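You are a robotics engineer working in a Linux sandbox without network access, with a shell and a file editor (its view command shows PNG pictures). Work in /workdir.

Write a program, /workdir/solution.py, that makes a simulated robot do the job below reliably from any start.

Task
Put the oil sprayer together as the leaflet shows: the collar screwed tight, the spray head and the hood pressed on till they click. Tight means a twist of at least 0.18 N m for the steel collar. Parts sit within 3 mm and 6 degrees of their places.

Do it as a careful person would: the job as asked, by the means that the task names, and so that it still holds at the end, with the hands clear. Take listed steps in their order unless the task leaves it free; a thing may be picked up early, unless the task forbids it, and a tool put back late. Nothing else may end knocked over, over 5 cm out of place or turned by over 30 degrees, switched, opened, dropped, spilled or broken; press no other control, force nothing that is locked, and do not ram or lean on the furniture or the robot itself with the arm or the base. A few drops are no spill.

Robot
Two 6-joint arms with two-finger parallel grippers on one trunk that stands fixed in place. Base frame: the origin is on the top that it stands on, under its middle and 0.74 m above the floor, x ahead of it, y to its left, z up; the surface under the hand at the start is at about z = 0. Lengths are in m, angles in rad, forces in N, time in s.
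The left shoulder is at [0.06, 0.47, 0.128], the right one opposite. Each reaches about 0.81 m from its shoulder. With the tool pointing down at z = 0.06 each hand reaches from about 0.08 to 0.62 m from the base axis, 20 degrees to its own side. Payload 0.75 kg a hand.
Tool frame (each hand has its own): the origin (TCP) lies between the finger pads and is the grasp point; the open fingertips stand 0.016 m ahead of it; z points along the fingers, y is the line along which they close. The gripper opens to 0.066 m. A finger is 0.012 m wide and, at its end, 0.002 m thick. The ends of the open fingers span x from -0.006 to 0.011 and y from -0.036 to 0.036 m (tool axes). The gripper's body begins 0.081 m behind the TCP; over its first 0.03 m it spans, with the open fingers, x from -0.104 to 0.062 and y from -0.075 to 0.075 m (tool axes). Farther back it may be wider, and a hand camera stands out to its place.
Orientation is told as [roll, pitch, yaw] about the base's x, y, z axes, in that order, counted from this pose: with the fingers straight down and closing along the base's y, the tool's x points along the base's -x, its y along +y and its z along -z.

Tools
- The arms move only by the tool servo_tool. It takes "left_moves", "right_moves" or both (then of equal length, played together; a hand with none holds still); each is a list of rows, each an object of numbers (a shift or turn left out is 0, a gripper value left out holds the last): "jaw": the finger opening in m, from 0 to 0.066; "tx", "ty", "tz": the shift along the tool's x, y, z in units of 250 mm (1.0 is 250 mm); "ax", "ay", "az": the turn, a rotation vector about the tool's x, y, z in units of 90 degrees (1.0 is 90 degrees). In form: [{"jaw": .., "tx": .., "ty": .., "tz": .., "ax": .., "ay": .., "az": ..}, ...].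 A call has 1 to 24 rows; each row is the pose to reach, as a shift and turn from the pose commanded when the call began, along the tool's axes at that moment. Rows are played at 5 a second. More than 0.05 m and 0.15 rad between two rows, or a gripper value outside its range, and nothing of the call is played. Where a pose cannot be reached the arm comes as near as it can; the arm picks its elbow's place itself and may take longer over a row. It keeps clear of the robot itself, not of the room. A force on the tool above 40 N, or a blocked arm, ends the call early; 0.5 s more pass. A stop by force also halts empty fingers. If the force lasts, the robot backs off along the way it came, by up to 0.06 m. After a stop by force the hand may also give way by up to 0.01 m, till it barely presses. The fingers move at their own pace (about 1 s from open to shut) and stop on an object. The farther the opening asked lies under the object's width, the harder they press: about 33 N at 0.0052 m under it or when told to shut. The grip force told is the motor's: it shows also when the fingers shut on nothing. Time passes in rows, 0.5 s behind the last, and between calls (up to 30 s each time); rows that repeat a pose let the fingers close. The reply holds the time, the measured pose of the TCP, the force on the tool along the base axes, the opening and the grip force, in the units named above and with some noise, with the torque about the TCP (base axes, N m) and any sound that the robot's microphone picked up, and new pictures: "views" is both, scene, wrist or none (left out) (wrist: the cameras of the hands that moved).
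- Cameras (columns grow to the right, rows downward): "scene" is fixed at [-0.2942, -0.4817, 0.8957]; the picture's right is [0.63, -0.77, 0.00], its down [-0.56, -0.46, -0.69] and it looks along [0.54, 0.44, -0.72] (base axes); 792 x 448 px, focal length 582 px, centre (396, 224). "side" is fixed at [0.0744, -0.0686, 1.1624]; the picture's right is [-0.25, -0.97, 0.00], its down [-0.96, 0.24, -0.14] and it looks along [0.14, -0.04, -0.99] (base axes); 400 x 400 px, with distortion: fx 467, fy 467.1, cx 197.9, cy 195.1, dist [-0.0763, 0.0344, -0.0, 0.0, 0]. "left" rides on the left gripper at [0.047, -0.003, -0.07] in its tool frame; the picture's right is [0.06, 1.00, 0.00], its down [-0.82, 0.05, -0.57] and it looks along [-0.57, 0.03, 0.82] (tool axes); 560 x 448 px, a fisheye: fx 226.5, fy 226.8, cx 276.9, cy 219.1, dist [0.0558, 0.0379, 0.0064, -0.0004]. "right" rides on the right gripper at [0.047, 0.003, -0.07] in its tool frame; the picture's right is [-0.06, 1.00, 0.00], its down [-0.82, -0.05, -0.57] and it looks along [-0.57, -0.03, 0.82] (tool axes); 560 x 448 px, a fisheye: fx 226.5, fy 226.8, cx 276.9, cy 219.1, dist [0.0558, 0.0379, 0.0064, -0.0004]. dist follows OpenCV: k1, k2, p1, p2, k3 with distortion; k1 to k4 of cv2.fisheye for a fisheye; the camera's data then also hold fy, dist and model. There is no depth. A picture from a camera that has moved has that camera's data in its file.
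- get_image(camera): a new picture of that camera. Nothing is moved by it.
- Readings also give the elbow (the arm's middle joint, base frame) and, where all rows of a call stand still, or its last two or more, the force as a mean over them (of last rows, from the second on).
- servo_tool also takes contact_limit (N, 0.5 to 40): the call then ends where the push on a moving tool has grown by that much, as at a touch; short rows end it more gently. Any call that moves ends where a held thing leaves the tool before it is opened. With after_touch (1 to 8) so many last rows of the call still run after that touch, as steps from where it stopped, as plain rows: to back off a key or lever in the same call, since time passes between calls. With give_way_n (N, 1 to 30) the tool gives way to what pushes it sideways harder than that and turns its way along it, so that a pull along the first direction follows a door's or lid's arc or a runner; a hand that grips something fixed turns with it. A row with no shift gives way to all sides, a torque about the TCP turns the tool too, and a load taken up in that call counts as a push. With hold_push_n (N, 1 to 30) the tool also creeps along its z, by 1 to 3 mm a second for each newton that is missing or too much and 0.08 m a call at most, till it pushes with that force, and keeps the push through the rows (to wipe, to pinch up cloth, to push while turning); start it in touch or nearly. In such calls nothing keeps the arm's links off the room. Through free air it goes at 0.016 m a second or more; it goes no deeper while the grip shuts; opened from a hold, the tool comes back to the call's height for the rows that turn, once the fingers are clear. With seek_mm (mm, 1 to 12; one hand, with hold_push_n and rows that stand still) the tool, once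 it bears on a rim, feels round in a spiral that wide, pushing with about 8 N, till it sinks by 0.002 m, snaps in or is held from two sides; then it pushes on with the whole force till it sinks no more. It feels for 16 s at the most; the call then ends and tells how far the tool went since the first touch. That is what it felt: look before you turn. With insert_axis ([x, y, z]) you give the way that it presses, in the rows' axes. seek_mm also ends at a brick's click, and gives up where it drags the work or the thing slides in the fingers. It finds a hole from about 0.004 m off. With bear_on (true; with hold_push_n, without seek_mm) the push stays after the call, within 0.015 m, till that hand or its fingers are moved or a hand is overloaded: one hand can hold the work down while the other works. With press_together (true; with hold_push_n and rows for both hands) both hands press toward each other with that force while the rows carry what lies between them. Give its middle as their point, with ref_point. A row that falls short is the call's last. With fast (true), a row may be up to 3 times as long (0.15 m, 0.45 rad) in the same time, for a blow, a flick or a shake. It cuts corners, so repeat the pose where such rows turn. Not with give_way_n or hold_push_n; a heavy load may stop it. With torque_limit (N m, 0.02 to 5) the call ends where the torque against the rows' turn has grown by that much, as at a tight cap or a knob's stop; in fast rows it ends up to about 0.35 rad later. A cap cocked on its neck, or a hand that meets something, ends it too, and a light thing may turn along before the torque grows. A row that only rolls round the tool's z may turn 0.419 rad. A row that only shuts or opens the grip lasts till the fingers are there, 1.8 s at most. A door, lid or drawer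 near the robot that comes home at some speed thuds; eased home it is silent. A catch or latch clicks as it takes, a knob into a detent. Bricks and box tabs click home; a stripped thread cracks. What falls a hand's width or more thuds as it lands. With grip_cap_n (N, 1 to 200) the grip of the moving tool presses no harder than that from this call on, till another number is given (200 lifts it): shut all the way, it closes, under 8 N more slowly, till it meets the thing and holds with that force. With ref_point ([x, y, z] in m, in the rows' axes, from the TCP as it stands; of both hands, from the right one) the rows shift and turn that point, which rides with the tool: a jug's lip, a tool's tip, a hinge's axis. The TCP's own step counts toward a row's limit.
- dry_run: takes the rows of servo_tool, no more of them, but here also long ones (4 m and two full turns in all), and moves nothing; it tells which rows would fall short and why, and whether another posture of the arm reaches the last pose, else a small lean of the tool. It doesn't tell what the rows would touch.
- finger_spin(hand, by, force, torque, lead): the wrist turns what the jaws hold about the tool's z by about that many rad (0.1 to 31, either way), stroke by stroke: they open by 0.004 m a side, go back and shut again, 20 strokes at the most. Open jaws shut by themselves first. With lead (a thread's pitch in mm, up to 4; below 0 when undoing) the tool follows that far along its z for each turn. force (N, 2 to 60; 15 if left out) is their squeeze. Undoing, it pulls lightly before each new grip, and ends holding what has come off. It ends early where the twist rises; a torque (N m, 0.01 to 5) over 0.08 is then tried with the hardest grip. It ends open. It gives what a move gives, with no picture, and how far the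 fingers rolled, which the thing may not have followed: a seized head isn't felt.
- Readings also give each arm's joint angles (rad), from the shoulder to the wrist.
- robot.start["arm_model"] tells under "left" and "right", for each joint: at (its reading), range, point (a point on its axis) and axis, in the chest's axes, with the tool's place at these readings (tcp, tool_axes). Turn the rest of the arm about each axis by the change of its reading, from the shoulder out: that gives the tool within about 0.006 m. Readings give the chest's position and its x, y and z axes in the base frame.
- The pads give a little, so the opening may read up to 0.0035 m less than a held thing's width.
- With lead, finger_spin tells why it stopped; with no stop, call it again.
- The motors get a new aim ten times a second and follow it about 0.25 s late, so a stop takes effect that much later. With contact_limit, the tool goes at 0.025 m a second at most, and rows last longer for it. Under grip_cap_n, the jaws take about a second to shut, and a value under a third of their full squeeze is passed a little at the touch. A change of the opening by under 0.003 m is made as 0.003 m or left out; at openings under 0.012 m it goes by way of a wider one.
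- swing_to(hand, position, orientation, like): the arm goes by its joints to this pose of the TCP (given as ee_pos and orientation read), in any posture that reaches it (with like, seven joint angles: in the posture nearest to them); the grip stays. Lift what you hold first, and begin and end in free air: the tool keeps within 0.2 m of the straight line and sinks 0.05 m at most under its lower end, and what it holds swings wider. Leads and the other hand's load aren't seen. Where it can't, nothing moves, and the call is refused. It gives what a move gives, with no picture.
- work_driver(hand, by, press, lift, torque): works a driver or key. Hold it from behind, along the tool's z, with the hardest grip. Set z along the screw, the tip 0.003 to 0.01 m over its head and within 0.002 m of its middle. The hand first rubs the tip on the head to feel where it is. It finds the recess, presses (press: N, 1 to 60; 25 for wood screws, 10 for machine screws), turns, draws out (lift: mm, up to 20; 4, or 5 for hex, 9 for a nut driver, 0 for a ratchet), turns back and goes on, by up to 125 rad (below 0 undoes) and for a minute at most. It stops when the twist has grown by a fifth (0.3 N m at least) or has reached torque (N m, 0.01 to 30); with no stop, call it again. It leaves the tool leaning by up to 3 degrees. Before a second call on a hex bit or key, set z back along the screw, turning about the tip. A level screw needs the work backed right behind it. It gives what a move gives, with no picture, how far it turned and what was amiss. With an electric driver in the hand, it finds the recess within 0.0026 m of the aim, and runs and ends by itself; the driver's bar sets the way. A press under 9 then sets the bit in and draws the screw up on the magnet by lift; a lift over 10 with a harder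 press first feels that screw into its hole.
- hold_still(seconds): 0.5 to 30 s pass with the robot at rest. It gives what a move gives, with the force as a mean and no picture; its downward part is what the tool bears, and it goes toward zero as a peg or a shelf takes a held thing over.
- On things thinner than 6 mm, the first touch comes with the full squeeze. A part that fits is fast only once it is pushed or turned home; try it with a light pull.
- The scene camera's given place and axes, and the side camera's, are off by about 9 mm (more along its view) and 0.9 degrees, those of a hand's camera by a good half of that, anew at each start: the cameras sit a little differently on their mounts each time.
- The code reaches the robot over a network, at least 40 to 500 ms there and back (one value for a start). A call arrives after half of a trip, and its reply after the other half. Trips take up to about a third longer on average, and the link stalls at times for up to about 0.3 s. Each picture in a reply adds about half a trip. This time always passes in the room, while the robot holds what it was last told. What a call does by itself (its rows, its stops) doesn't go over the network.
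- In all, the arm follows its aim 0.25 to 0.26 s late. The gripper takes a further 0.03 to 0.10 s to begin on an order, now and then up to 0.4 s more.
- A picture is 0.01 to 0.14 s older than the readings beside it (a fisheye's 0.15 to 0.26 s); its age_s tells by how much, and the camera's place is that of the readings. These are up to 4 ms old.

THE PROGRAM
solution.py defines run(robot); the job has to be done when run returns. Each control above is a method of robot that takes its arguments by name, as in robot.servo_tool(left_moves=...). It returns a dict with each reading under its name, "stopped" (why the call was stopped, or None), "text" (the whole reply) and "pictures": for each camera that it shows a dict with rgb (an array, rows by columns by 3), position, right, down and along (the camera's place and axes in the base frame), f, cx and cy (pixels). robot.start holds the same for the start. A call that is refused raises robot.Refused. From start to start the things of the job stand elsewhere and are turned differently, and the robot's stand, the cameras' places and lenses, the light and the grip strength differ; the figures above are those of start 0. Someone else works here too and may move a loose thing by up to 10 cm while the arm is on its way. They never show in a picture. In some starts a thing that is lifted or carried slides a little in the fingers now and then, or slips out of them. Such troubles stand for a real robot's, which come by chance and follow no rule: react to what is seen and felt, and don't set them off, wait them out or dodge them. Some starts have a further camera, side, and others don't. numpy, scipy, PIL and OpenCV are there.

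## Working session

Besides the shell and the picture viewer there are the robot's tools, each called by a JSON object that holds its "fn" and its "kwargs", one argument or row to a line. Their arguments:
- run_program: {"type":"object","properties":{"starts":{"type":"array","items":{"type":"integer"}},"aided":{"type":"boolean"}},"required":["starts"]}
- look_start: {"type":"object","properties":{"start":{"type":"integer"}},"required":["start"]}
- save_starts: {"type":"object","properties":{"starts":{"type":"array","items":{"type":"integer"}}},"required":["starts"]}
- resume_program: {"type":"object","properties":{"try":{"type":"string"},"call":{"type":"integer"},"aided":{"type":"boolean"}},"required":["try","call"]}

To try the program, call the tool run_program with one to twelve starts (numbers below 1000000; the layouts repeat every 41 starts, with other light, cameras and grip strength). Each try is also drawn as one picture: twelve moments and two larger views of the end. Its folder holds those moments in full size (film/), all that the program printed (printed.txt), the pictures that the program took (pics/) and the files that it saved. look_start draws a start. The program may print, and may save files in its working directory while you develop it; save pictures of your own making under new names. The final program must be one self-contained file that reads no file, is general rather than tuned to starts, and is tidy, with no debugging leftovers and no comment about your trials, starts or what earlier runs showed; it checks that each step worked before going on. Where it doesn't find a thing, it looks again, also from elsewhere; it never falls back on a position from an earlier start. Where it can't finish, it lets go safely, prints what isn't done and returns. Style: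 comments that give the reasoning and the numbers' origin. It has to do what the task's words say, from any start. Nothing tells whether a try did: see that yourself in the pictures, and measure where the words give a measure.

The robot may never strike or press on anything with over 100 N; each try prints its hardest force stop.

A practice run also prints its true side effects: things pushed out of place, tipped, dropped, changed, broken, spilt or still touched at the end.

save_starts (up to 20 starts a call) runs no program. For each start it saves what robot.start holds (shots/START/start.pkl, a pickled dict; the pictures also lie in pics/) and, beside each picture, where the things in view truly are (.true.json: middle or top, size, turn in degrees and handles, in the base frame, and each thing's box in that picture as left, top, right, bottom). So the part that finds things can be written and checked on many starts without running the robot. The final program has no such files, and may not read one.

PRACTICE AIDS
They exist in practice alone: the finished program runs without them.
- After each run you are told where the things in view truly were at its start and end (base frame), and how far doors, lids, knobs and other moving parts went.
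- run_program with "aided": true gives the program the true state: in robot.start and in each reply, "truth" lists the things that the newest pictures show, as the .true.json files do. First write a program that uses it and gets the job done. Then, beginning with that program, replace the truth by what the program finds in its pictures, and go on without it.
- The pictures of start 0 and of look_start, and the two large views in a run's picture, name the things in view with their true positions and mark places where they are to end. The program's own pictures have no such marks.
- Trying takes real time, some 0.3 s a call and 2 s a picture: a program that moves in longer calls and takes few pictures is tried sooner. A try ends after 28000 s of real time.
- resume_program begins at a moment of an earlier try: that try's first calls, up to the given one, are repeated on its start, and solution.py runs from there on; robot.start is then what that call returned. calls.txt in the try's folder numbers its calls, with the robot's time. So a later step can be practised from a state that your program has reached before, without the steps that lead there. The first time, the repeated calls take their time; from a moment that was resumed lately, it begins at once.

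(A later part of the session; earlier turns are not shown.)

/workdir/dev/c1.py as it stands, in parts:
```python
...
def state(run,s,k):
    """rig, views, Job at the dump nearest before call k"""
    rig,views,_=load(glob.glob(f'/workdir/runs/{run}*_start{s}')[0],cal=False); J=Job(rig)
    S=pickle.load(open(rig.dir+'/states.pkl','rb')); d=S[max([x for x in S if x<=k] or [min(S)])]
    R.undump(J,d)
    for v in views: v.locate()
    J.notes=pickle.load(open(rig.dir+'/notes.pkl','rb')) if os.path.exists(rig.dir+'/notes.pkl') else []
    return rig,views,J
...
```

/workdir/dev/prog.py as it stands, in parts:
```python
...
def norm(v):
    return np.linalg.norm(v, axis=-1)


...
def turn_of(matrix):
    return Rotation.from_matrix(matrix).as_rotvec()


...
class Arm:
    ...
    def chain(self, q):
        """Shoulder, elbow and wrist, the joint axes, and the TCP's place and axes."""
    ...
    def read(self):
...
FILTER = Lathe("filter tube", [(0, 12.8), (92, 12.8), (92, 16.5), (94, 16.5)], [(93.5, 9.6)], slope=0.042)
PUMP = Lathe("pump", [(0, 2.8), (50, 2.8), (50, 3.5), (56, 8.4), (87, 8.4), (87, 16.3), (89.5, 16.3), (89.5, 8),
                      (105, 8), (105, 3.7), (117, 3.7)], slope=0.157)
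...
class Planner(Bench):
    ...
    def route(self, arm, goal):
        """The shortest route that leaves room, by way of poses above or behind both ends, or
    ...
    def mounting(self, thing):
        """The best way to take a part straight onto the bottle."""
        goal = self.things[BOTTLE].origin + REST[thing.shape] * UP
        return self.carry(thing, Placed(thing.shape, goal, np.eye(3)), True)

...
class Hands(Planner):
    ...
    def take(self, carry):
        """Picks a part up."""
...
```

```bash
cd /workdir; cat src/70_hands*
```

```text
# ---------------------------------------------------------------- handling

# The least quality of a close look's fit that counts as seeing a thing. An empty place gives
# up to 0.05. A part gives 0.13 or more; so does the bottle from above, but from the side the
# room shows through its glass.
SEEN, GLIMPSED = 0.09, 0.07


class Hands(Planner):
    """The moves that the job is made of."""

    def travel(self, arm, goal):
        """Where a route straightens the wrist, the arm may stop short; it goes on from there."""
        self.heading = arm, goal
        for _ in range(3):
            if np.abs(goal - arm.q).max() < 0.02:
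                return
            path = self.route(arm, goal)
            if path is not None:
                with suppress(FellShort):
                    return arm.follow(path)
        raise Trouble(f"there is no free way for the {arm.name} arm")

    def park(self, arm):
        self.travel(arm, parked(arm))

    def withdraw(self, arm):
        """Goes straight back to where the hand came from."""
        if arm.way_out:
            arm.line(*arm.way_out, 0.012)
            arm.way_out = None

    def release(self, arm):
        arm.open()
        arm.load = None
        self.withdraw(arm)

    def come_down(self, arm, stance, part, height, offset):
        """Comes down on a part, looking again on the way, until the point `offset` of the
        tool is on the part's axis at this height."""
        self.travel(arm, stance.above)
        thing, axes, views = self.things[part], stance.axes, []
        for rise, doubt in ((0.015, 0.004), (0.0, 0.0015)):
            views.append(arm.look())
            seen = self.refit(thing, views, doubt)
            note('down',part,seen,thing) #dev
            if seen.quality < SEEN:
                raise Trouble(f"the {part.name} is not where it was")
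            if seen.axis @ thing.axis < 0:
                self.things[part] = seen
                self.withdraw(arm)
                raise OtherEnd(f"the {part.name} is the other way round")
            if way_of(thing) == LYING:
                axes = turn(cross(thing.axis, seen.axis)) @ axes
            thing = self.things[part] = seen
            place = thing.at(height) - axes @ offset
            arm.way_out = place + HOVER * UP, axes
            arm.line(place + rise * UP, axes, 0.012)
        arm.settle(place, axes)

    def take(self, carry):
        """Picks a part up."""
        arm, grip, part = carry.arm, carry.grip, carry.held.shape.part
        self.park(self.rig.other(arm))
        arm.open(carry.opening)
        self.come_down(arm, carry.take, part, grip.height, PAD)
        arm.shut()
        st(arm,'gripped') #dev
        if not arm.holds(grip.width):
            raise Trouble(f"the {part.name} is not between the fingers")
        arm.load = carry.held
        self.carried = carry._replace(take=Stance(0, *arm.pose(), carry.take.above))
        del self.things[part]
        if part is BOTTLE:
            arm.way_out = arm.way_out[0] - (HOVER - LOW) * UP, arm.way_out[1]
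        self.withdraw(arm)

    def still_holds(self, arm):
        if not arm.holds(self.carried.grip.width):
            raise Trouble(f"the {self.carried.held.shape.name} has slipped")

    def set_down(self, arm, stance):
        """Sets down what the hand holds; a millimetre too deep, so that it surely stands."""
        self.travel(arm, stance.above)
        self.still_holds(arm)
        arm.way_out = stance.place + HOVER * UP, stance.axes
        arm.line(stance.place + 0.01 * UP, stance.axes, 0.012)
        arm.line(stance.place - 0.001 * UP, stance.axes, 0.004)
        thing = arm.load.carried(stance.place, stance.axes)
        self.release(arm)
        # A round part may have turned in the fingers, so its spin is set anew.
        spot = np.r_[thing.middle[:2], self.floor(thing.middle)]
        self.things[thing.shape.part] = resting(thing.shape, way_of(thing), spot, yaw_of(thing))

    def put_back(self, arm):
        """Sets the held part down the way up that it was, on a free spot if there is one. It
        may have swung in the fingers, so the hand's old pose is only the last resort."""
        was = self.carried.held.carried(self.carried.take.place, self.carried.take.axes)
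        goals = [resting(was.shape, way_of(was), spot, yaw_of(was)) for spot in self.free_spots(was.shape.part, 3)]
        stances = [self.stance(arm, tool_poses(goal, arm.load), arm.opening) for goal in goals]
        self.withdraw(arm)
        self.park(self.rig.other(arm))
        self.set_down(arm, cheapest(stances + [self.carried.take._replace(cost=20)]))

    def move(self, carry):
        """Takes a part to another place on the board."""
        part = carry.held.shape.part
        say('move',part.name,'cost %.1f'%carry.cost,carry.arm.name,carry.grip.height,carry.held.axis,'to',carry.put.place) #dev
        self.take(carry)
        self.set_down(carry.arm, carry.put)
        seen = self.refit(self.things[part], [carry.arm.look()])
        note('set',part,seen,self.things[part]) #dev
        if seen.quality < SEEN:
            raise Trouble(f"the {part.name} did not stay where it was set down")
        self.things[part] = seen.moved((self.things[part].middle - seen.middle) * UP)

    def sight(self, watcher, others=(), rise=0.0):
        """A view of the bottle from the side, the level direction across it, and how well the
        bottle shows, `rise` above its place. The camera's own place is uncertain by some mm,
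        so it is set by where the bottle shows. To a leaning hand it shows 1.5 mm high, give or
        take as much; with more freedom the fit would take a thread for the rim."""
        view, bottle = watcher.look(), self.things[BOTTLE].moved(rise * UP)
        across = cross(unit((bottle.origin - view.centre) * [1, 1, 0]), UP)
        seen = fit(bottle.moved(0.0015 * UP), [view], freedom([0.0025 * across, 0.0012 * UP]), bottle.at(BOTTLE.length), others)
        note('sight',BOTTLE,seen,bottle,[view],others) #dev
        view.centre = view.centre + bottle.origin - seen.origin
        return view, across, seen.quality

    def watch(self, arm, lookouts, doubt):
        """Finds the part that an arm holds over the bottle, in the other hand's views from one
        or two lookouts, and returns the views. One view tells nothing about the distance."""
        watcher, sights = self.rig.other(arm), []
        for q in lookouts:
            self.travel(watcher, q)
            place, axes = arm.pose()
            fingers = Placed(Fingers(arm.gap), place, axes)
            sights.append(self.sight(watcher, [fingers]))
        self.still_holds(arm)
        views, (across, *_), qualities = zip(*sights)
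        both = len(views) == 2
        if both and np.mean(qualities) < GLIMPSED:
            raise Trouble("the bottle is not where it was")
        shifts = [doubt * across, doubt * cross(across, UP)][:len(views)] + [doubt * UP]
        # A part can slide between the pads and swing about the line between them. A long one
        # is held by a narrow rim or hub, so it can lean toward a pad as well.
        turns, leans = [12 * doubt * axes[:, 0], 12 * doubt * axes[:, 1]], (0, 0.12, -0.12)
        held, pad = arm.load.carried(place, axes), place + axes @ PAD
        if held.shape.length < 0.05:
            # The fingers cover much of a short part, but their own edges are plain. They tell
            # by how much the two arms disagree; and the part is midway between them.
            miss = place - fit(fingers, views, freedom(shifts), pad, [held]).origin
            say('fingers',np.round(miss*1000,1)) #dev
            self.things[BOTTLE] = self.things[BOTTLE].moved(miss)
            for view in views:
                view.centre = view.centre + miss
            shifts, turns[0], leans = doubt * (axes * [0.5, 0.12, 0.7]).T, turns[0] / 4, (0,)
        # A wide swing is believed only if it fits better by more than fits scatter.
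        swings = product(leans, (0, 0.12, -0.12, 0.25, -0.25), [0]) if both else [(0, 0, 0)]
        fits = [fit(held.swung(axes @ swing, pad), views, freedom(shifts, turns), pad, [fingers, self.things[BOTTLE]])
                for swing in swings]
        seen = max(fits, key=lambda seen: seen.quality + 0.04 * (seen is fits[0]))
        note('watch%d'%len(views),held.shape,seen,held,views,[fingers,self.things[BOTTLE]]) #dev
        if both and seen.quality < SEEN:
            raise Trouble(f"the {held.shape.name} is not seen between the fingers")
        arm.load = seen.gripped(place, axes)
        return views

    def aimed(self, arm, height):
        """The pose in which the held part is upright on the bottle's axis, its foot at this height."""
        axes = arm.pose()[1]
        axes = turn(cross(axes @ arm.load.axis, UP)) @ axes
        return self.things[BOTTLE].origin + height * UP - axes @ arm.load.origin, axes

    def foot(self, arm):
        """The height of the held part's foot over the bottle's."""
        return self.things[BOTTLE].local(arm.load.carried(*arm.pose()).origin)[2]

    def off_axis(self, arm):
        return norm(self.things[BOTTLE].local(arm.load.carried(*arm.pose()).origin)[:2])

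    def bring(self, carry):
        """Takes the held part over the bottle. Returns the lookouts for the other hand."""
        arm, part, bottle = carry.arm, carry.held.shape, self.things[BOTTLE]
        self.travel(arm, carry.put.above)
        # From the side, the room's edges can pass for the bare glass; from above they cannot.
        if part is FILTER and carry.put.axes[2, 2] < -0.8:
            seen = fit(bottle, [arm.look()], freedom(0.003 * np.eye(3)[:2]), bottle.middle, [arm.load.carried(*arm.pose())])
            note('over',BOTTLE,seen,bottle) #dev
            if seen.quality < GLIMPSED:
                raise Trouble("the bottle is not where it was")
        path = arm.line_path(carry.put.place, carry.put.axes, 0.02)
        others = np.concatenate([arm_balls(arm, q, OPEN, True) for q in [arm.q] + path])
        # For the collar the bottle's neck has to be in the picture too.
        return self.lookouts(self.rig.other(arm), bottle.at(ENTRY[part] - 0.02 * (part is COLLAR)), others)

    def sink(self, arm, height):
        """Lowers the held part to this height, and tells whether it got there. The arm is soft,
        so a part that catches stays high; stages of 16 mm keep its push under 20 N."""
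        stop = np.inf
        while stop > height and self.foot(arm) > height + 0.002:
            stop = max(self.foot(arm) - 0.016, height)
            arm.line(*self.aimed(arm, stop), 0.0035)
            say('lower %.3f'%stop,np.round(self.things[BOTTLE].local(arm.load.carried(*arm.pose()).origin)*1000,1),arm.force) #dev
            if self.foot(arm) > stop + 0.005:
                return False
        return True

    def poise(self, arm, edge):
        """Holds a part 4 mm over an edge, and tells whether it got there. What counts is its
        foot, or the point of it that is level with the bottle's rim."""
        there = self.sink(arm, edge + 0.005)
        if there:
            arm.settle(*self.aimed(arm, edge + 0.004), arm.load.at(max(BOTTLE.length - edge, 0)))
            say('poised',np.round(self.things[BOTTLE].local(arm.load.carried(*arm.pose()).origin)*1000,1)) #dev
        return there

    def line_up(self, arm, lookouts):
        """Holds a part just over its entry. Tells whether it is seen within 2 mm of the
        bottle's axis; if it is farther off, the two looks disagree."""
        part = arm.load.shape
        lookouts = sorted(lookouts, key=lambda q: norm(q - self.rig.other(arm).q))
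        views, bottle, aside = self.watch(arm, lookouts, 0.003), self.things[BOTTLE], np.zeros(3)
        if part is COLLAR:
            # The views were set by the pump, which can sit 3.5 mm off the neck's axis. The collar
            # has 1 mm of play round the neck and 2 mm round the pump, so the neck counts double.
            neck = fit(Placed(NECK, bottle.origin, bottle.axes), views, freedom(0.0012 * np.eye(3)[:2]), bottle.at(NECK.length), [bottle])
            aside = 2 / 3 * (neck.origin - bottle.origin)
            say('neck q %.2f'%neck.quality,np.round(aside*1500,1)) #dev
        arm.way_out = self.aimed(arm, ENTRY[part] + 0.012)
        self.poise(arm, ENTRY[part])
        self.watch(arm, lookouts[1:], 0.001)
        say('off %.1f'%(self.off_axis(arm)*1000)) #dev
        if self.off_axis(arm) > 0.002:
            return False
        self.things[BOTTLE] = self.things[BOTTLE].moved(aside)
        return True

    def lower(self, arm, height):
        """Lowers the held part past each of its edges, and tells whether it got down to this height."""
        return (all(self.poise(arm, edge) and self.sink(arm, max(edge - 0.008, height)) for edge in EDGES[arm.load.shape])
                and self.sink(arm, height))

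    def snap_on(self, arm):
        """Presses the held cap home, harder each time up to the 30 N that a push fit may
        need; the way that it has yet to go adds up to 8 N. Tells whether it clicked."""
        part = arm.load.shape
        for force in (12, 19, 26):
            arm.press(*self.aimed(arm, HOME[part]), force)
            say('press',force,self.rig.clicked,np.round(self.things[BOTTLE].local(arm.load.carried(*arm.pose()).origin)*1000,1),arm.force) #dev
            # One that is still above its last edge sits on that, and more force would cock it.
            if self.rig.clicked or self.foot(arm) > EDGES[part][-1] - 0.001:
                break
        return self.rig.clicked

    def insert(self, arm, height, lookouts):
        """Brings the held part down to this height on the bottle, and a cap on till it clicks.
        One that catches is lifted and lined up anew."""
        part, watcher = arm.load.shape, self.rig.other(arm)
        for _ in range(4):
            if self.line_up(arm, lookouts) and self.lower(arm, height) and (part not in CAPS or self.snap_on(arm)):
                return self.still_holds(arm)
            if part in CAPS and self.rig.clicked:
                return self.still_holds(arm)
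            low = arm.pose()
            arm.line(*arm.way_out, 0.006)
            # If the bottle has come up with the collar, the thread has taken hold after all.
            if part is COLLAR and self.sight(watcher)[2] < GLIMPSED < self.sight(watcher, rise=(arm.pose()[0] - low[0])[2])[2]:
                say('came up') #dev
                return arm.line(*low, 0.003)
        raise Trouble(f"the {part.name} does not go in")
```

```bash
cd /workdir; cat src/80_job*
```

```text
# ---------------------------------------------------------------- the job

PITCH, THREAD = 0.003, 4 * np.pi      # the collar sinks 6 mm in two turns
# The wrist reads about a quarter more than it gives, and 0.04 N m of friction on top. So
# this reading is some 0.3 N m at the collar: well over 0.18, and half of what the pads can give.
TIGHT = 0.45
TRIES = 12


class Job(Hands):
    def __init__(self, rig):
        super().__init__(rig)
        self.seats = {}          # the parts on the bottle, with the heights of their feet
        self.turned = 0.0        # how far the collar has been screwed on
        self.carried = None      # the latest Carry, with the stance in which the part was taken
        self.views = []          # those for the calibration, until it has worked
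        self.background = None   # a chart's planes with the edges of what is no part

    @property
    def todo(self):
        """The parts that are not home yet, in the leaflet's order."""
        return [part for part in PARTS[1:] if self.seats.get(part) != HOME[part]]

    # -- looking round

    def survey(self, number):
        """Looks over the table with both hands and finds what is on it. Each further survey
        is taken from other places, and from higher, as the sprayer has grown."""
        shift = np.array([0.02 * np.cos(2.4 * number), 0.04 * np.sin(2.4 * number), 0.03]) * (number > 0)
        views = []
        for arm in self.rig.arms:
            arm.open(OPEN)
            arm.follow(arm.joint_path(parked(arm)))
        for arm in self.rig.arms:
            for q in survey_angles(arm, shift):
                arm.follow(arm.joint_path(q))
                views.append(arm.look())
            arm.follow(arm.joint_path(parked(arm)))
        if BOARD not in self.things:
            self.views += views
            self.find_furniture(self.views, calibrate(self.rig.arms, self.views))
            self.views = []
        self.find_things(views)

    def find_things(self, views):
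        """The part that was last in work may be on the table, or on the bottle: home, resting,
        or caught on its last edge. The bottle is looked for in each of these shapes."""
        chart = Chart(views)
        self.things = {BOARD: self.things[BOARD], BLOCK: self.find_block(chart)}
        # The edges of board, leaflet and grain can pass for a lying part, so once known they are left out.
        if self.background is not None:
            chart.planes -= self.background
        part = next(iter(self.todo), None) if self.carried else None
        self.seats.pop(part, None)
        heights = sorted({HOME[part], REST[part], EDGES[part][-1]}) if part else []
        stacks = [Stack(self.seats)] + [Stack({**self.seats, part: height}) for height in heights]
        for shape, least in FOUND.items():
            if shape not in self.seats:
                self.search(stacks if shape is BOTTLE else [shape], chart, least)
        if part and BOTTLE in self.things:
            seen = self.things[BOTTLE]
            self.things[BOTTLE] = Placed(stacks[0], seen.origin, seen.axes)
            on_it = self.mouth_votes(part, views) > 0 if part in INNER else part in seen.shape.seats
            if on_it and part not in self.things:
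                self.note_on_bottle(part, seen.shape.seats.get(part, REST[part]), views)
            elif part not in self.things:
                # A part that has fallen over shows less well, and all others are ruled out by now.
                self.search([part], chart, 0.3 * FOUND[part])
        for shape in PARTS:
            if shape not in (*self.things, *self.seats):
                raise Trouble(f"the {shape.name} was not found")
        if self.background is None:
            bare = [self.things[shape].distance(on_grid(self.things[shape].middle[2])) > 0.015 for shape in PARTS]
            self.background = np.float16(chart.planes) * np.all(bare, 0).reshape(GRID.shape[:2])

    def mouth_votes(self, part, views):
        """The votes of the views for the filter tube or the pump being the last thing put into the bottle."""
        bottle = Placed(BOTTLE, self.things[BOTTLE].origin, self.things[BOTTLE].axes)
        say('mouth',part.name,np.round(darkness(bottle, 0.004, 0.022, views),2)) #dev
        return filter_on_top(bottle, views) * (1 if part is FILTER else -1)

    def note_on_bottle(self, part, height, views):
        """A part that is caught counts as loose, and so does a cap that has not clicked: it will
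        be taken off and put on anew. The collar is home only once it has been felt to be tight."""
        if self.rig.clicked if part in CAPS else height <= REST[part]:
            self.set_seat(part, height + 0.0005 if part is COLLAR else HOME[part])
        else:
            bottle = self.things[BOTTLE]
            guess = Placed(part, bottle.at(height), bottle.axes)
            self.things[part] = fit(guess, nearest_views(views, guess.middle),
                                    freedom(0.003 * np.eye(3), 0.08 * np.eye(3)[:2]), guess.middle)
        say('on bottle',part.name,height,part in self.things) #dev

    def set_seat(self, part, height):
        self.seats[part] = height
        foot = self.things[BOTTLE].origin
        self.things[BOTTLE] = resting(Stack(self.seats), STANDING, np.r_[foot[:2], self.floor(foot)])

    # -- the steps

    def place_bottle(self):
        """Moves the bottle to where both hands can work on it, unless it is well placed."""
        bottle = self.things[BOTTLE]
        reach = max(norm((bottle.origin - arm.shoulder)[:2]) for arm in self.rig.arms)
        choices = [(self.outlook(bottle.origin, self.todo), None)] if way_of(bottle) == STANDING and reach < 0.57 else []
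        for spot in self.free_spots(BOTTLE, 4):
            carry = self.carry(bottle, resting(bottle.shape, STANDING, spot))
            choices.append((self.outlook(spot, self.todo) + carry.cost + 3 * bool(self.seats), carry))
        say('bottle',[(round(c,1),k and k.put and k.put.place[:2]) for c,k in choices]) #dev
        cost, carry = cheapest(choices)
        if cost == np.inf:
            raise Trouble("there is no place to work on the bottle")
        if carry:
            self.move(carry)

    def pick(self, part):
        """Takes a part in a grip in which it can be mounted. Where that is awkward, the part is
        first set down elsewhere or another way up; each time, a little more awkwardness is borne."""
        for bearable in range(6, 12):
            carry = self.mounting(self.things[part])
            cost, first = self.detour(part) if carry.cost > bearable else (np.inf, None)
            with suppress(OtherEnd):
                if cost < carry.cost:
                    self.move(first)
                elif carry.arm:
                    say('mount',part.name,'cost %.1f'%carry.cost,carry.arm.name,carry.grip.height,carry.held.axis) #dev
                    self.take(carry)
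                    return carry
                else:
                    break
        raise Trouble(f"the {part.name} cannot be taken where it is")

    def mount(self, part):
        """Takes a part from the table and puts it on the bottle."""
        self.rig.clicked = False
        carry = self.pick(part)
        arm, watcher = carry.arm, self.rig.other(carry.arm)
        self.insert(arm, REST[part] + carry.grip.drop, self.bring(carry))
        self.release(arm)
        # An inner part shows in the bottle's mouth. With an outer one the bottle's outline has to
        # fit as well as without it, or nearly: the head adds little to that outline.
        without = self.sight(watcher)[2]
        self.set_seat(part, HOME[part] if part in CAPS else REST[part])
        seen = self.sight(watcher)[2]
        if seen < GLIMPSED or (self.mouth_votes(part, [arm.look()]) < 0 if part in INNER else seen < 0.9 * without):
            del self.seats[part]
            raise Trouble(f"the {part.name} is not seen on the bottle")

    def screw(self):
        """Screws the collar tight while the other hand holds the bottle."""
        cost, arm, turning, hold = self.screwing()
        if cost == np.inf:
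            raise Trouble("there is no room to hold the bottle")
        holder = self.rig.other(arm)
        say('screw cost %.1f'%cost,arm.name,hold.place,hold.axes[:,2]) #dev
        self.park(arm)
        for hand in (holder, arm):
            hand.open(OPEN)
        self.travel(holder, hold.above)
        holder.way_out = holder.pose()
        holder.line(hold.place, hold.axes, 0.012)
        holder.shut()
        st(holder,'holds') #dev
        if not holder.holds(2 * BOTTLE.radius):
            raise Trouble("the bottle is not between the fingers")
        # The collar's axis has to be the wrist's, or it would be swung round.
        self.come_down(arm, turning, BOTTLE, self.seats[COLLAR] + COLLAR_GRIP, PAD * UP)
        self.tighten(arm, arm.q[5])
        self.set_seat(COLLAR, HOME[COLLAR])
        self.release(arm)
        self.park(arm)
        self.release(holder)

    def stroke(self, arm, start, by):
        """Takes a new grip at the roll `start` and turns the collar, until the twist rises.
        With 16 N the pads slip at 0.35 N m, which spares the thread when the stop comes late."""
        back = np.linspace(0, start - arm.q[5], 8)[1:]
        arm.servo([row(jaw=0.056)] * 2 + [row(swing=roll * UP, jaw=0.056) for roll in back])
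        arm.shut(16)
        if not arm.holds(2 * COLLAR.radius):
            raise Trouble("the collar is not between the fingers")
        # The first stroke bears down a little, so that the thread takes.
        sink = PITCH * by / (2 * np.pi) + 0.0015 * (self.turned < STROKE / 2)
        start = arm.q[5]
        reply = arm.servo([row(share * sink * UP, share * by * UP) for share in np.linspace(0, 1, 25)[1:]],
                          torque_limit=0.12 if by > 0 else 0.5)
        self.turned += arm.q[5] - start
        self.set_seat(COLLAR, REST[COLLAR] - PITCH * np.clip(self.turned, 0, THREAD - 0.5) / (2 * np.pi))
        say('stroke turned %.2f'%self.turned,'twist',arm.twist,'gap %.1f'%(arm.gap*1000),arm.pose()[0]*1000,bool(reply['stopped'])) #dev
        return bool(reply["stopped"]) or arm.twist > 0.2

    def tighten(self, arm, middle):
        """Turns the collar in strokes about the roll `middle`, until it is tight."""
        enough = TIGHT
        for _ in range(20):
            before = self.turned
            if not self.stroke(arm, middle - STROKE / 2, STROKE):
                continue
            if self.turned > THREAD - 2:
                # With the full grip, each small step adds up to 0.1 N m.
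                for _ in range(16):
                    arm.servo([row(swing=0.025 * UP)] * 2, grip_cap_n=200)
                    say('twist',arm.twist) #dev
                    if arm.twist > enough:
                        return
                # The pads have slipped with the full grip, so less will do in the next one.
                enough = 0.8 * TIGHT
            elif self.turned < before + 0.3:
                # It binds before the thread's end even in a new grip, so it is cocked: undo it.
                for _ in range(int(self.turned / STROKE) + 2):
                    self.stroke(arm, middle + STROKE / 2, -STROKE)
                self.turned = 0.0
        raise Trouble("the collar does not go tight")

    def assemble(self):
        """Does the steps that are left."""
        self.place_bottle()
        for part in self.todo:
            dump(self) #dev
            if part not in self.seats:
                self.mount(part)
                self.turned = 0.0
            dump(self) #dev
            if part is COLLAR:
                self.screw()

    def clear_hands(self):
        """Empties both hands and parks them. A part that has entered its place is let go
        there; any other is put back where it was taken."""
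        for arm in sorted(self.rig.arms, key=lambda arm: -arm.pose()[0][2]):
            part = arm.load and arm.holds(self.carried.grip.width) and arm.load.shape.part
            if part and part not in self.seats and not (arm.way_out and self.entered(arm)):
                self.put_back(arm)
            elif arm.way_out or arm.load:
                self.release(arm)
            self.park(arm)

    def entered(self, arm):
        part = arm.load.shape
        return part in ENTRY and self.foot(arm) < ENTRY[part] - 0.006 and self.off_axis(arm) < 0.005


def run(robot):
    job, done = Job(Rig(robot)), False
    for number in range(TRIES):
        try:
            if number:
                job.clear_hands()
            # The last two tries only serve to let go safely.
            if not done and number < TRIES - 2:
                job.survey(number)
                dump(job) #dev
                job.assemble()
                done = True
                job.clear_hands()
            break
        except Trouble as trouble:
            say('TROUBLE',trouble); dump(job) #dev
            print(f"Trouble: {trouble}.")
            job.mishaps.append(job.heading)
    left = ", ".join(part.name for part in job.todo) or "the last check"
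    print("The oil sprayer is put together." if done else f"Not done: {left}.")
```

```bash
cd /workdir; cat dev/rec.py; cat dev/c1.py; cat dev/c3.py; cat dev/off.py
```

```text
import pickle, traceback, sys, time, os, glob
np.set_printoptions(precision=4,suppress=True,linewidth=200)
class Rec:
    def __init__(s,robot):
        s.robot=robot; s.start=robot.start; s.Refused=robot.Refused; s.f=open('out.txt','w'); s.t=time.time(); s.old=[]
        if REPLAY:
            s.old=pickle.load(open(glob.glob('/workdir/runs/'+REPLAY[0]+'*/log.pkl')[0],'rb'))[:REPLAY[1]+1]; s.start=s.old[0][2]
        s.log=[('start',{},s.start)]
    def __getattr__(s,n):
        def f(**k):
            if len(s.log)<len(s.old):
                n0,k,r=s.old[len(s.log)]
                assert n0==n,('replay differs',len(s.log),n0,n)
            else:
                try: r=getattr(s.robot,n)(**k)
                except s.Refused as e: say('   REFUSED',n,e); raise
            s.log.append((n,k,r))
            extra=''
            more={x:r[x] for x in r if not x.startswith(('stopped','left_','right_','chest','left joints','right joints')) and x not in('stopped','text','time_s','pictures','taken','truth')}
            if r.get('stopped') or extra or more: say('   #%d %s stopped=%s %s %s'%(len(s.log)-1,n,r.get('stopped'),extra,more))
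            return r
        return f
    def skip(s,rig):
        s.log=list(s.old); rig.reply=[r for n,k,r in s.log if 'left_ee_pos' in r][-1]
        for a in rig.arms: a.read()
    def save(s): pickle.dump(s.log,open('log.pkl','wb')); say('real time',round(time.time()-s.t),'MB',__import__('resource').getrusage(0).ru_maxrss//1000)
REC=None
def say(*a): print('[%d]'%(len(REC.log)-1) if REC else '',*a,file=REC.f if REC else sys.stdout,flush=True)
def recorded(fn):
    def run(robot):
        global REC
        REC=Rec(robot)
        try: fn(REC)
        except Exception: say(traceback.format_exc()); print('EXC',traceback.format_exc()[-300:])
        finally: REC.save()
    return run

SHAPES={p.name:p for p in PARTS+[BOARD,BLOCK]}
def _pl(x): return None if x is None else ({p.name:h for p,h in x.shape.seats.items()} if isinstance(x.shape,Stack) else x.shape.name,x.origin,x.axes,x.quality)
def _unpl(d): return None if d is None else Placed(Stack({SHAPES[n]:h for n,h in d[0].items()}) if isinstance(d[0],dict) else SHAPES[d[0]],*d[1:])
STATES={}
def dump(J):
    r=J.rig; STATES[len(REC.log)-1]=dict(arms=[(a.errors,a.mount,a.way,_pl(a.load)) for a in r.arms],level=r.level,lift=r.lift,leaflet=J.leaflet,things={s.name:_pl(t) for s,t in J.things.items()},extra=dict(seats={p.name:h for p,h in J.seats.items()},turned=J.turned,outs=[a.way_out for a in r.arms]))
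    pickle.dump(STATES,open('states.pkl','wb'))
def undump(J,d):
    r=J.rig
    for a,(e,m,w,l) in zip(r.arms,d['arms']): a.errors,a.mount,a.way,a.load=e,m,w,_unpl(l)
    r.level,r.lift,J.leaflet=d['level'],d['lift'],d['leaflet']; J.things={SHAPES[n]:_unpl(t) for n,t in d['things'].items()}
    e=d['extra']; J.seats={SHAPES[n]:h for n,h in e['seats'].items()}; J.turned=e['turned']
    for a,o in zip(r.arms,e['outs']): a.way_out=o
def restore(J):
    S=pickle.load(open(glob.glob('/workdir/runs/'+REPLAY[0]+'*/states.pkl')[0],'rb')); STATES.update({k:v for k,v in S.items() if k<=REPLAY[1]})
    undump(J,S[max(k for k in S if k<=REPLAY[1])]); REC.skip(J.rig)

NOTES=[]
def note(tag,part,seen,was,views=None,others=()):
    say(tag,part.name,'q %.2f'%seen.quality,np.round((seen.origin-was.origin)*1000,1),'tilt %.1f'%np.degrees(norm(cross(seen.axis,was.axis))))
    NOTES.append((len(REC.log)-1,tag,part.name,_pl(seen),_pl(was),[(o.shape.gap,o.origin,o.axes) if isinstance(o.shape,Fingers) else _pl(o) for o in others],len(views or [])))
    pickle.dump(NOTES,open('notes.pkl','wb'))
def st(arm,tag=''):
    p,R=arm.pose(); say(tag,arm.name,'p',np.round(p*1000,1),'gap',round(arm.gap*1000,1))
from off import *
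import types
def state(run,s,k):
    """rig, views, Job at the dump nearest before call k"""
    rig,views,_=load(glob.glob(f'/workdir/runs/{run}*_start{s}')[0],cal=False); J=Job(rig)
    S=pickle.load(open(rig.dir+'/states.pkl','rb')); d=S[max([x for x in S if x<=k] or [min(S)])]
    R.undump(J,d)
    for v in views: v.locate()
    J.notes=pickle.load(open(rig.dir+'/notes.pkl','rb')) if os.path.exists(rig.dir+'/notes.pkl') else []
    return rig,views,J
R=types.ModuleType('R'); R.__dict__.update({k:v for k,v in prog.__dict__.items() if not k.startswith('__')}); exec(open('/workdir/dev/rec.py').read(),R.__dict__)
def unpl(o): return Placed(Fingers(o[0]),o[1],o[2]) if isinstance(o[0],float) else R._unpl(o)
"""c3.py RUN START:call[,call] ... : draws the held part's fits noted at these calls, upright"""
from c1 import *
ims=[];lab=[]
for a in sys.argv[2:]:
    s,ks=a.split(':'); rig,views,J=state(sys.argv[1],s,999)
    for k in map(int,ks.split(',')):
        for kk,tag,name,seen,was,others,n in J.notes:
            if kk==k and tag.startswith('watch'):
                th=unpl(seen); b=unpl(others[1])
                for v in [v for v in views if v.k<=k][-max(n,1):]:
                    v.locate(); v.free
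                    sg=[x for x in J.notes if x[0]==v.k and x[1]=='sight'][0]; v.centre=v.centre+sg[4][1]-sg[3][1]
                    ims.append(crop(v,th.origin,227*0.04/norm(v.centre-th.origin),390,[np.concatenate(outline_pts(th,v,0.003)),np.concatenate(outline_pts(b,v,0.003))],1.3)[::-1,::-1].copy()); lab.append(f'{s} {k} {tag} {name[:6]} {th.quality:.2f}')
show(ims,4,labels=lab)
import sys,pickle,json,glob,os,re
sys.path.insert(0,'/workdir/dev'); sys.path.insert(0,'/workdir')
from prog import *
import prog; prog.say=print; prog.note=prog.st=prog.dump=lambda *a,**k:None
from PIL import Image
np.set_printoptions(precision=4,suppress=True,linewidth=200)
class Fake:
    def __init__(s,start): s.start=start
def truth(start):
    d={}
    for f in glob.glob(f'/workdir/shots/{start if start<60 else start%41}/pics/*.true.json'):
        for t in json.load(open(f))['things']: d[t['name'].split()[-1]]=t
    return d
def load(run,ncal=20,cal=True,cache=True):
    if not run.startswith('/'): run=glob.glob(f'/workdir/runs/{run}*')[0]
    log=pickle.load(open(run+'/log.pkl','rb'))
    if isinstance(log[0],dict): log=[('x',{},r) for r in log]
    if 'arm_model' not in log[0][2]: log.insert(0,('start',{},pickle.load(open('/workdir/shots/'+run.split('start')[-1]+'/start.pkl','rb'))))
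    rig=Rig(Fake(log[0][2])); views=[]
    for k,(n,kw,r) in enumerate(log[1:],1):
        if 'left_ee_pos' in r:
            rig.reply=r
            for a in rig.arms: a.read()
        for a in rig.arms:
            if a.name in r.get('pictures',{}):
                v=View(a,r['pictures'][a.name]); v.k=k; v.both=[(b.q.copy(),b.gap) for b in rig.arms]; views.append(v)
    pts=None
    if cal:
        f=run+'/cal.pkl'
        if cache and os.path.exists(f):
            st,pts=pickle.load(open(f,'rb'))
            for a,s in zip(rig.arms,st): a.errors,a.mount=s
        else:
            pts=calibrate(rig.arms,views[:ncal]); pickle.dump(([(a.errors,a.mount) for a in rig.arms],pts),open(f,'wb'))
        for v in views: v.locate()
    rig.log=log; rig.start=int(run.split('start')[-1]); rig.dir=run
    return rig,views,pts
def circle(c,r,axis=UP,n=48):
    axis=unit(np.asarray(axis,float)); a=unit(cross(axis,np.array([0.3,0.9,0.1]))); b=cross(axis,a); t=np.linspace(0,2*np.pi,n+1)[:,None]
    return np.asarray(c)+r*(a*np.cos(t)+b*np.sin(t))
def crop(view,pt,half,size=300,curves=(),gain=1.0):
    """crop of +-half px about the projection of pt with curves drawn"""
    c=view.project(np.asarray(pt,float)); s=size/(2*half)
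    M=np.array([[s,0,size/2-0.5-s*c[0]],[0,s,size/2-0.5-s*c[1]]])
    im=cv2.warpAffine(view.rgb,M,(size,size),flags=cv2.INTER_CUBIC)
    if gain!=1: im=np.clip(im*float(gain),0,255).astype('u1')
    cols=[(255,0,0),(0,0,255),(0,200,0),(255,0,255),(0,200,200)]
    for k,cu in enumerate(curves):
        p=view.project(cu)*s+M[:,2]
        for x in p: cv2.circle(im,(int(x[0]*16),int(x[1]*16)),10,cols[k%5],-1,cv2.LINE_AA,4)
    return im
def show(ims,cols,out='/workdir/v.png',labels=None):
    from mont import mont
    mont([Image.fromarray(i) for i in ims],out,cols,labels)
def rect(view,o,ex,ey,xr,yr,s=4,step=10,gain=1.0,gamma=1.0,curves=()):
    """picture on the plane o+x*ex+y*ey (mm ranges), s px per mm"""
    x=np.arange(xr[0]*s,xr[1]*s)/s; y=np.arange(yr[0]*s,yr[1]*s)/s
    P=view.project(o+x[None,:,None]/1000*ex+y[:,None,None]/1000*ey).astype('f4')
    im=cv2.remap(view.rgb,P[...,0],P[...,1],cv2.INTER_CUBIC)
    im=np.clip(255*(im/255.*gain)**gamma,0,255).astype('u1')
    if step:
        for gx in range(int(np.ceil(xr[0]/step))*step,int(xr[1]),step):
            cv2.putText(im,str(gx),(int((gx-xr[0])*s)-8,im.shape[0]-4),0,0.33,(255,255,0))
            for gy in range(int(np.ceil(yr[0]/step))*step,int(yr[1]),step):
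                cv2.circle(im,(int((gx-xr[0])*s),int((gy-yr[0])*s)),1,(255,0,0) if gx and gy else (0,255,255),-1)
        for gy in range(int(np.ceil(yr[0]/step))*step,int(yr[1]),step): cv2.putText(im,str(gy),(0,int((gy-yr[0])*s)+3),0,0.33,(255,255,0))
    return im
def other_pose(rig,v):
    i=1-rig.arms.index(v.arm); return rig.arms[i].pose(v.both[i][0])
NAMES=dict(bottle=BOTTLE,tube=FILTER,pump=PUMP,collar=COLLAR,head=HEAD,hood=HOOD)
def true_pose(t,part):
    c=np.array(t['centre']); tilt=t['tilt']
    if part is PUMP and tilt>45: return [resting(part,LYING,np.r_[c[:2],0.012],np.radians(t['yaw'])+k*np.pi/2) for k in range(4)]
    axes=ry(np.pi if tilt>135 else 0)
    return [Placed(part,c-part.length/2*axes[:,2],axes)]
def best_views(views,p,n=8):
    sc=[sample(v.free,v.project(p)[None,None])[0,0]/norm(v.centre-p) for v in views]
    return [views[i] for i in np.argsort(sc)[::-1][:n] if sc[i]>0]
def outline_pts(th,v,step=0.002):
    p,a,ins=th.shape.outline(th.local(v.centre),step); p=th.origin+p@th.axes.T
    return [p[ins!=0],p[ins==0]]
def draw(th,v,size=200,half=None):
    L=getattr(th.shape,'length',0.15); c=th.at(L/2) if hasattr(th.shape,'length') else th.origin
    d=norm(c-v.centre); half=half or 227*(0.55*np.hypot(L,2*getattr(th.shape,'radius',0.03))+0.006)/d
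    return crop(v,c,half,size,outline_pts(th,v,half*d/227/14))
SURV=[0,1,6,9,10,14,15,26,27,28,34,38]
def surv(s): return load(f'/workdir/runs/010_start{s}')
```

```bash
cd /workdir/dev; cat > t1.py <<'E'
from c1 import *
rig,views,J=state('031',135,102)
log=rig.log
for k in (100,101,102):
    n,kw,r=log[k]; print(k,n,[ (x,len(v)) if isinstance(v,list) else (x,v) for x,v in kw.items()], r['left_joint angles'], r['right_joint angles'])
rig.reply=log[102][2]
for a in rig.arms: a.read()
del J.things[FILTER] if FILTER in J.things else None
E
sed -i 's/^del J.things.*$//' t1.py; cat >> t1.py <<'E'
print(J.things.keys())
c=J.mounting(J.things[PUMP]); arm=c.arm
print(arm.name,arm.q,c.take.above)
path=J.route(arm,c.take.above)
P=[arm.chain(q)[3:] for q in [arm.q]+path]
for a,b,q in zip(P,P[1:],path): print(round(norm(a[0]-b[0]),3),round(norm(turn_of(a[1].T@b[1])),3),q)
E
python3 t1.py; sed -n 95,106p ../runs/031_start135*/calls.txt 2>/dev/null | cut -c1-200; ls ../runs/031_start135*
```

```text
100 servo_tool [('left_moves', 24)] [0.316, -0.557, 0.0, 1.955, 0.024, 1.733, -0.033] [0.649, 0.368, 0.0, 1.908, 1.672, 1.342, -2.278]
101 servo_tool [('right_moves', 4), ('grip_cap_n', 200)] [0.316, -0.557, 0.0, 1.957, 0.024, 1.733, -0.033] [0.649, 0.368, 0.0, 1.908, 1.672, 1.342, -2.281]
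102 servo_tool [('right_moves', 24)] [0.316, -0.557, 0.0, 1.957, 0.024, 1.733, -0.033] [1.367, 0.531, 0.0, 0.757, -0.161, 1.244, -1.812]
dict_keys([<prog.Slab object at 0x7feaac93c050>, <prog.Slab object at 0x7feaacc9e350>, <prog.Lathe object at 0x7feaaccb89e0>, <prog.Lathe object at 0x7feaacca8ef0>, <prog.Lathe object at 0x7feaacca1480>, <prog.Lathe object at 0x7feaacca1940>, <prog.Lathe object at 0x7feab3167cb0>])
right [ 1.3671  0.5309  0.7562 -0.161   1.2457 -1.81  ] [ 1.3665  0.6134  1.2379 -0.2318  0.6779 -1.6734]
0.024 0.005 [ 1.367   0.5412  0.8164 -0.1699  1.1747 -1.7929]
0.024 0.004 [ 1.367   0.5515  0.8766 -0.1787  1.1038 -1.7759]
0.023 0.003 [ 1.3669  0.5618  0.9368 -0.1876  1.0328 -1.7588]
0.023 0.002 [ 1.3668  0.5721  0.997  -0.1964  0.9618 -1.7417]
0.023 0.002 [ 1.3667  0.5824  1.0573 -0.2053  0.8908 -1.7246]
0.023 0.004 [ 1.3667  0.5928  1.1175 -0.2141  0.8199 -1.7076]
0.023 0.005 [ 1.3666  0.6031  1.1777 -0.223   0.7489 -1.6905]
0.023 0.007 [ 1.3665  0.6134  1.2379 -0.2318  0.6779 -1.6734]
0.0 0.0 [ 1.3665  0.6134  1.2379 -0.2318  0.6779 -1.6734]
95 224.3 s servo_tool
96 227.1 s servo_tool
97 227.9 s servo_tool
98 228.8 s servo_tool
99 229.7 s servo_tool
100 256.4 s servo_tool
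101 258.2 s servo_tool
102 263.7 s servo_tool
103 269.3 s servo_tool
104 271.7 s servo_tool
105 273.1 s servo_tool
106 274.8 s servo_tool
calls.txt
film
film.png
log.pkl
notes.pkl
out.txt
pics
printed.txt
solution.py
states.pkl
```

```bash
cd /workdir/dev; python3 c3.py 031 136:353 139:233,235; sed -n '/^\[344\]/,/^\[470\]/p' ../runs/031_start136/out.txt | cut -c1-200 | head -50
```

```text
[344] gripped left p [124.5 124.3  30.9] gap 19.2
[346] lookouts 1.2 2.6 cost 5.7 6.6
[349] sight bottle q 0.17 [-0.3 -0.5  1.1] tilt 0.0
[353] sight bottle q 0.18 [-0.2  0.1  2.1] tilt 0.0
[353] fingers [1.6 0.3 2.1]
[353] watch2 spray head q 0.09 [-0.1 -0.8 -4.5] tilt 1.7
[353] TROUBLE the spray head is not seen between the fingers
[402] search hood merit 0.603 ('standing', array([ 0.2703, -0.0492,  0.0324]), 0.53, dict_values([]))
[402] search spray head merit 0.663 ('standing', array([0.3217, 0.0332, 0.0214]), 0.47, dict_values([]))
[402] search bottle merit 0.066 ('standing', array([0.2028, 0.02  , 0.0847]), 0.13, dict_values([0.0, 0.02, 0.027, 0.0985]))
[402] bottle [(np.float64(3.3), None), (np.float64(7.0), array([0.2018, 0.0182])), (np.float64(7.3), array([ 0.1924, -0.0206])), (np.float64(7.0), array([0.1618, 0.0318])), (np.float64(8.4), array([0.
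[402] mount spray head cost 1.7 left 0.0125 [ 0.  0. -1.]
[406] down spray head q 0.33 [ 0.5 -0.1 -1.7] tilt 0.0
[408] down spray head q 0.32 [-0.3 -0.4 -0.4] tilt 0.0
[411] gripped left p [323.6  30.5  32. ] gap 19.2
[413] lookouts 1.4 2.6 cost 5.7 6.6
[416] sight bottle q 0.16 [-0.6 -0.9  1.1] tilt 0.0
[420] sight bottle q 0.13 [-0.5  0.1  1.1] tilt 0.0
[420] fingers [-0.1  0.7  2.1]
[420] watch2 spray head q 0.18 [-0.1 -0.5  4.7] tilt 1.3
[421] lower 0.149 [ -0.3   0.6 145.8] [  4.  -11.1   2.8]
[422] poised [ -0.2   0.4 147.4]
[423] sight bottle q 0.14 [-0.4  0.1 -0.9] tilt 0.0
[423] fingers [ 0.3 -0.1 -0.1]
[423] watch1 spray head q 0.20 [0.  0.1 0.4] tilt 0.3
[423] off 0.8
[423] poised [ -0.5   0.6 148. ]
[424] lower 0.143 [ -0.1  -1.3 145. ] [  2.5 -12.1   4.5]
[425]    #425 servo_tool stopped=None  {'heard': 'snap'}
[425] press 12 True [  0.4   0.3 135.6] [  4.2 -13.2   5.1]
[428] sight bottle q 0.12 [ 0.  -0.  -0.4] tilt 0.0
[429] sight bottle q 0.14 [ 0.  -0.   1.8] tilt 0.0
[429] mount hood cost 1.5 right 0.02 [ 0.1736  0.     -0.9848]
[434] down hood q 0.40 [-0.1  0.3  1.6] tilt 0.0
[436] down hood q 0.39 [-0.3  0.2 -0.2] tilt 0.0
[440] gripped right p [274.4 -49.2  43. ] gap 36.8
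[442] lookouts 4.4 5.4 cost 6.3 5.5
[445] sight bottle q 0.14 [ 0.7 -0.2  1.8] tilt 0.0
[448] sight bottle q 0.17 [-0.4 -0.3  2.2] tilt 0.0
[448] fingers [-0.4 -0.   1.6]
[448] watch2 hood q 0.21 [-0.2  0.5  0.1] tilt 1.5
[449] lower 0.160 [ -1.6   0.2 155.3] [-1.2 -0.9 -3.2]
[454] settle failed [ 0.0019  0.3281  2.6072 -8.0665 -1.5764  4.1907]
[454] poised [ -0.1   0.6 158.3]
[455] sight bottle q 0.16 [-0.2 -0.2  1. ] tilt 0.0
[455] fingers [0.1 0.1 0.3]
[455] watch1 hood q 0.21 [ 0.2 -0.3 -0.3] tilt 0.2
[455] off 0.1
[460] settle failed [  0.1099   0.069    0.7789 -19.6261   7.5878   4.5031]
[460] poised [ -0.2   0.4 162.8]
```

View /workdir/v.png

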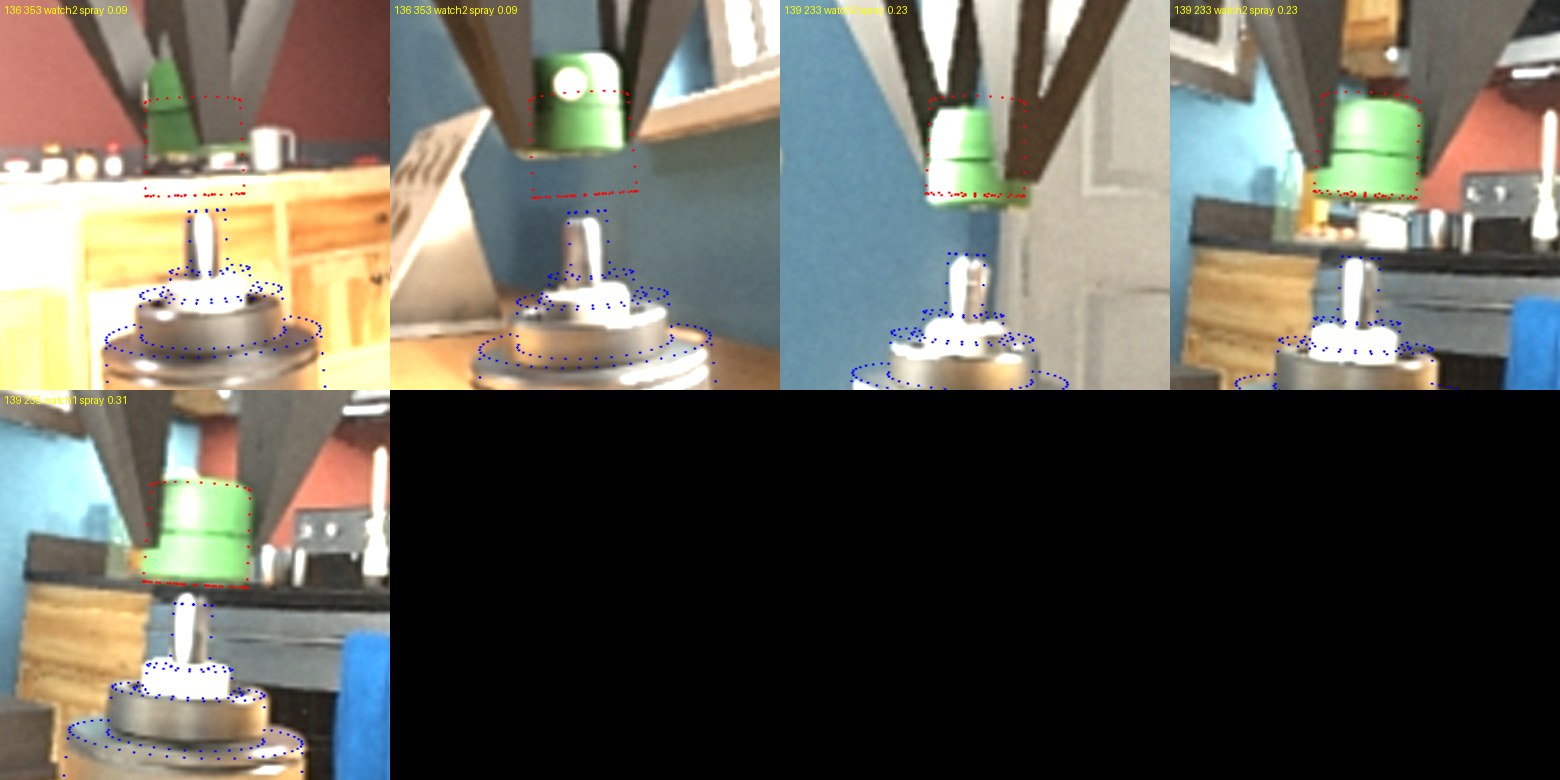

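```bash
cd /workdir; for p in "spray head" hood collar; do echo "== $p"; for f in runs/02[2-8]_start*/out.txt runs/03*_start*/out.txt; do grep -E "(down|watch2) $p q" $f | head -3 | sed -E 's/.*q ([0-9.]+) \[([^]]*)\].*/\1 \2/' | awk -v f=$(basename $(dirname $f)) '{q=q" "$1; z=z" "$4} END {print f, q, "|", z}'; done; done | column -c 200
```

```text
bash: column: command not found
```

```bash
cd /workdir; for p in "spray head" ; do echo "== $p"; for f in runs/02[2-8]_start*/out.txt runs/03*_start*/out.txt; do grep -E "(down|watch2) $p q" $f | head -3 | sed -E 's/.*q ([0-9.]+) \[([^]]*)\].*/\1 \2/' | awk -v f=$(basename $(dirname $f)) '{q=q" "$1; z=z" "$4} END {print f, q, "|", z}'; done; done; for p in hood collar; do echo "== $p"; for f in runs/02[2-8]_start*/out.txt runs/03*_start*/out.txt; do grep -E "(down|watch2) $p q" $f | head -3 | sed -E 's/.*q ([0-9.]+) \[([^]]*)\].*/\1 \2/' | awk '{z=z" "$4} END {print z}'; done | awk 'NF==3{a+=$1;b+=$2;c+=$3;aa+=$1*$1;bb+=$2*$2;cc+=$3*$3;n++} END{print a/n,b/n,c/n,sqrt(aa/n),sqrt(bb/n),sqrt(cc/n)}'; done
```

```text
== spray head
022_start100  0.35 0.36 0.25 |  -1.6 -0. 0.7
022_start101  0.43 0.44 0.27 |  -1.9 -0.9 3.3
022_start102  0.42 0.47 0.20 |  -1.2 -0.4 0.4
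022_start103  0.33 0.36 0.28 |  -1. -0.6 1.3
022_start104  0.37 0.39 0.30 |  1. -0. 1.
022_start105  0.53 0.56 0.39 |  0.2 1.6 -0.2
023_start106  0.38 0.40 0.16 |  -0.1 -0.6 -1.
023_start107  0.28 0.30 0.19 |  -2.1 -0.9 1.2
023_start108  0.35 0.35 0.17 |  -2. 0.7 -1.9
023_start109  0.39 0.42 0.19 |  0.5 0.9 -3.2
023_start110  0.35 0.27 0.38 |  -0.7 0.7 0.2
023_start111  0.36 0.38 0.23 |  -2.4 -0.7 1.5
023_start112  0.37 0.36 0.24 |  -1.8 -0.5 2.
023_start113  | 
023_start114  | 
023_start115  0.47 0.53 0.16 |  2.1 0.4 -1.9
023_start116  0.38 0.39 0.18 |  -1.5 0.1 -5.3
023_start117  0.33 0.38 0.22 |  -0. 0.2 -0.7
024_start107  | 
025_start107  | 
026_start107  0.34 0.36 0.19 |  -2. -1.1 2.1
026_start112  0.34 0.36 0.36 |  -0.2 0. 2.2
026_start113  0.42 0.44 0.13 |  -2.5 -0.1 1.
026_start114  0.34 0.36 0.21 |  -2. -2.1 3.2
026_start118  0.34 0.34 0.30 |  -0.4 0.2 2.5
026_start119  0.36 0.37 0.19 |  -1.7 0.5 2.
026_start120  0.40 0.44 0.28 |  1.2 0. 0.5
026_start121  0.03 0.23 0.27 |  -0.1 -2.9 -1.4
027_start122  0.37 0.18 0.32 |  -0.4 0.2 -0.
027_start123  0.39 0.41 0.25 |  -0.9 -0.8 2.1
027_start124  0.34 0.36 0.26 |  -0.6 -0.2 2.2
027_start125  0.44 0.47 0.24 |  -0.2 0.1 -3.2
027_start126  | 
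027_start127  0.41 0.44 0.18 |  -1.3 -0.7 3.
027_start128  0.43 0.42 0.23 |  -2.5 0.2 3.1
027_start129  0.43 0.42 0.19 |  -1.3 0.5 3.6
028_start116  0.40 0.42 0.21 |  1.2 -0. -0.
028_start121  0.29 0.25 0.22 |  -3.5 -0.4 2.2
028_start125  0.45 0.50 0.16 |  0.2 0.1 -0.7
028_start126  0.40 0.42 0.15 |  -1.4 -0. -4.4
030_start130  0.33 0.33 0.12 |  -2.1 -1.5 3.2
030_start131  0.37 0.40 0.26 |  -0.6 1. -0.5
030_start132  0.48 0.47 0.23 |  -0.4 0.4 -0.8
030_start133  | 
030_start137  | 
030_start138  0.35 0.28 0.43 |  -2.4 0.9 -0.3
031_start133  0.41 0.43 0.18 |  -0.3 2.1 0.7
031_start134  0.41 0.44 0.33 |  -1.7 -0.3 2.
031_start135  0.40 0.40 0.29 |  -1.1 -0. 2.7
031_start136  0.31 0.36 0.09 |  -2.2 -1.6 -4.5
031_start137  0.38 0.30 0.44 |  1.4 -0.3 1.
031_start139  0.38 0.38 0.23 |  -1.1 0. 1.7
031_start140  0.28 0.24 0.16 |  -3.3 0.4 -3.
== hood
0.836957 -0.221739 -0.223913 0.970768 0.424776 1.74761
== collar
0.498 0.25 -0.398 1.01203 0.459347 1.86113
```

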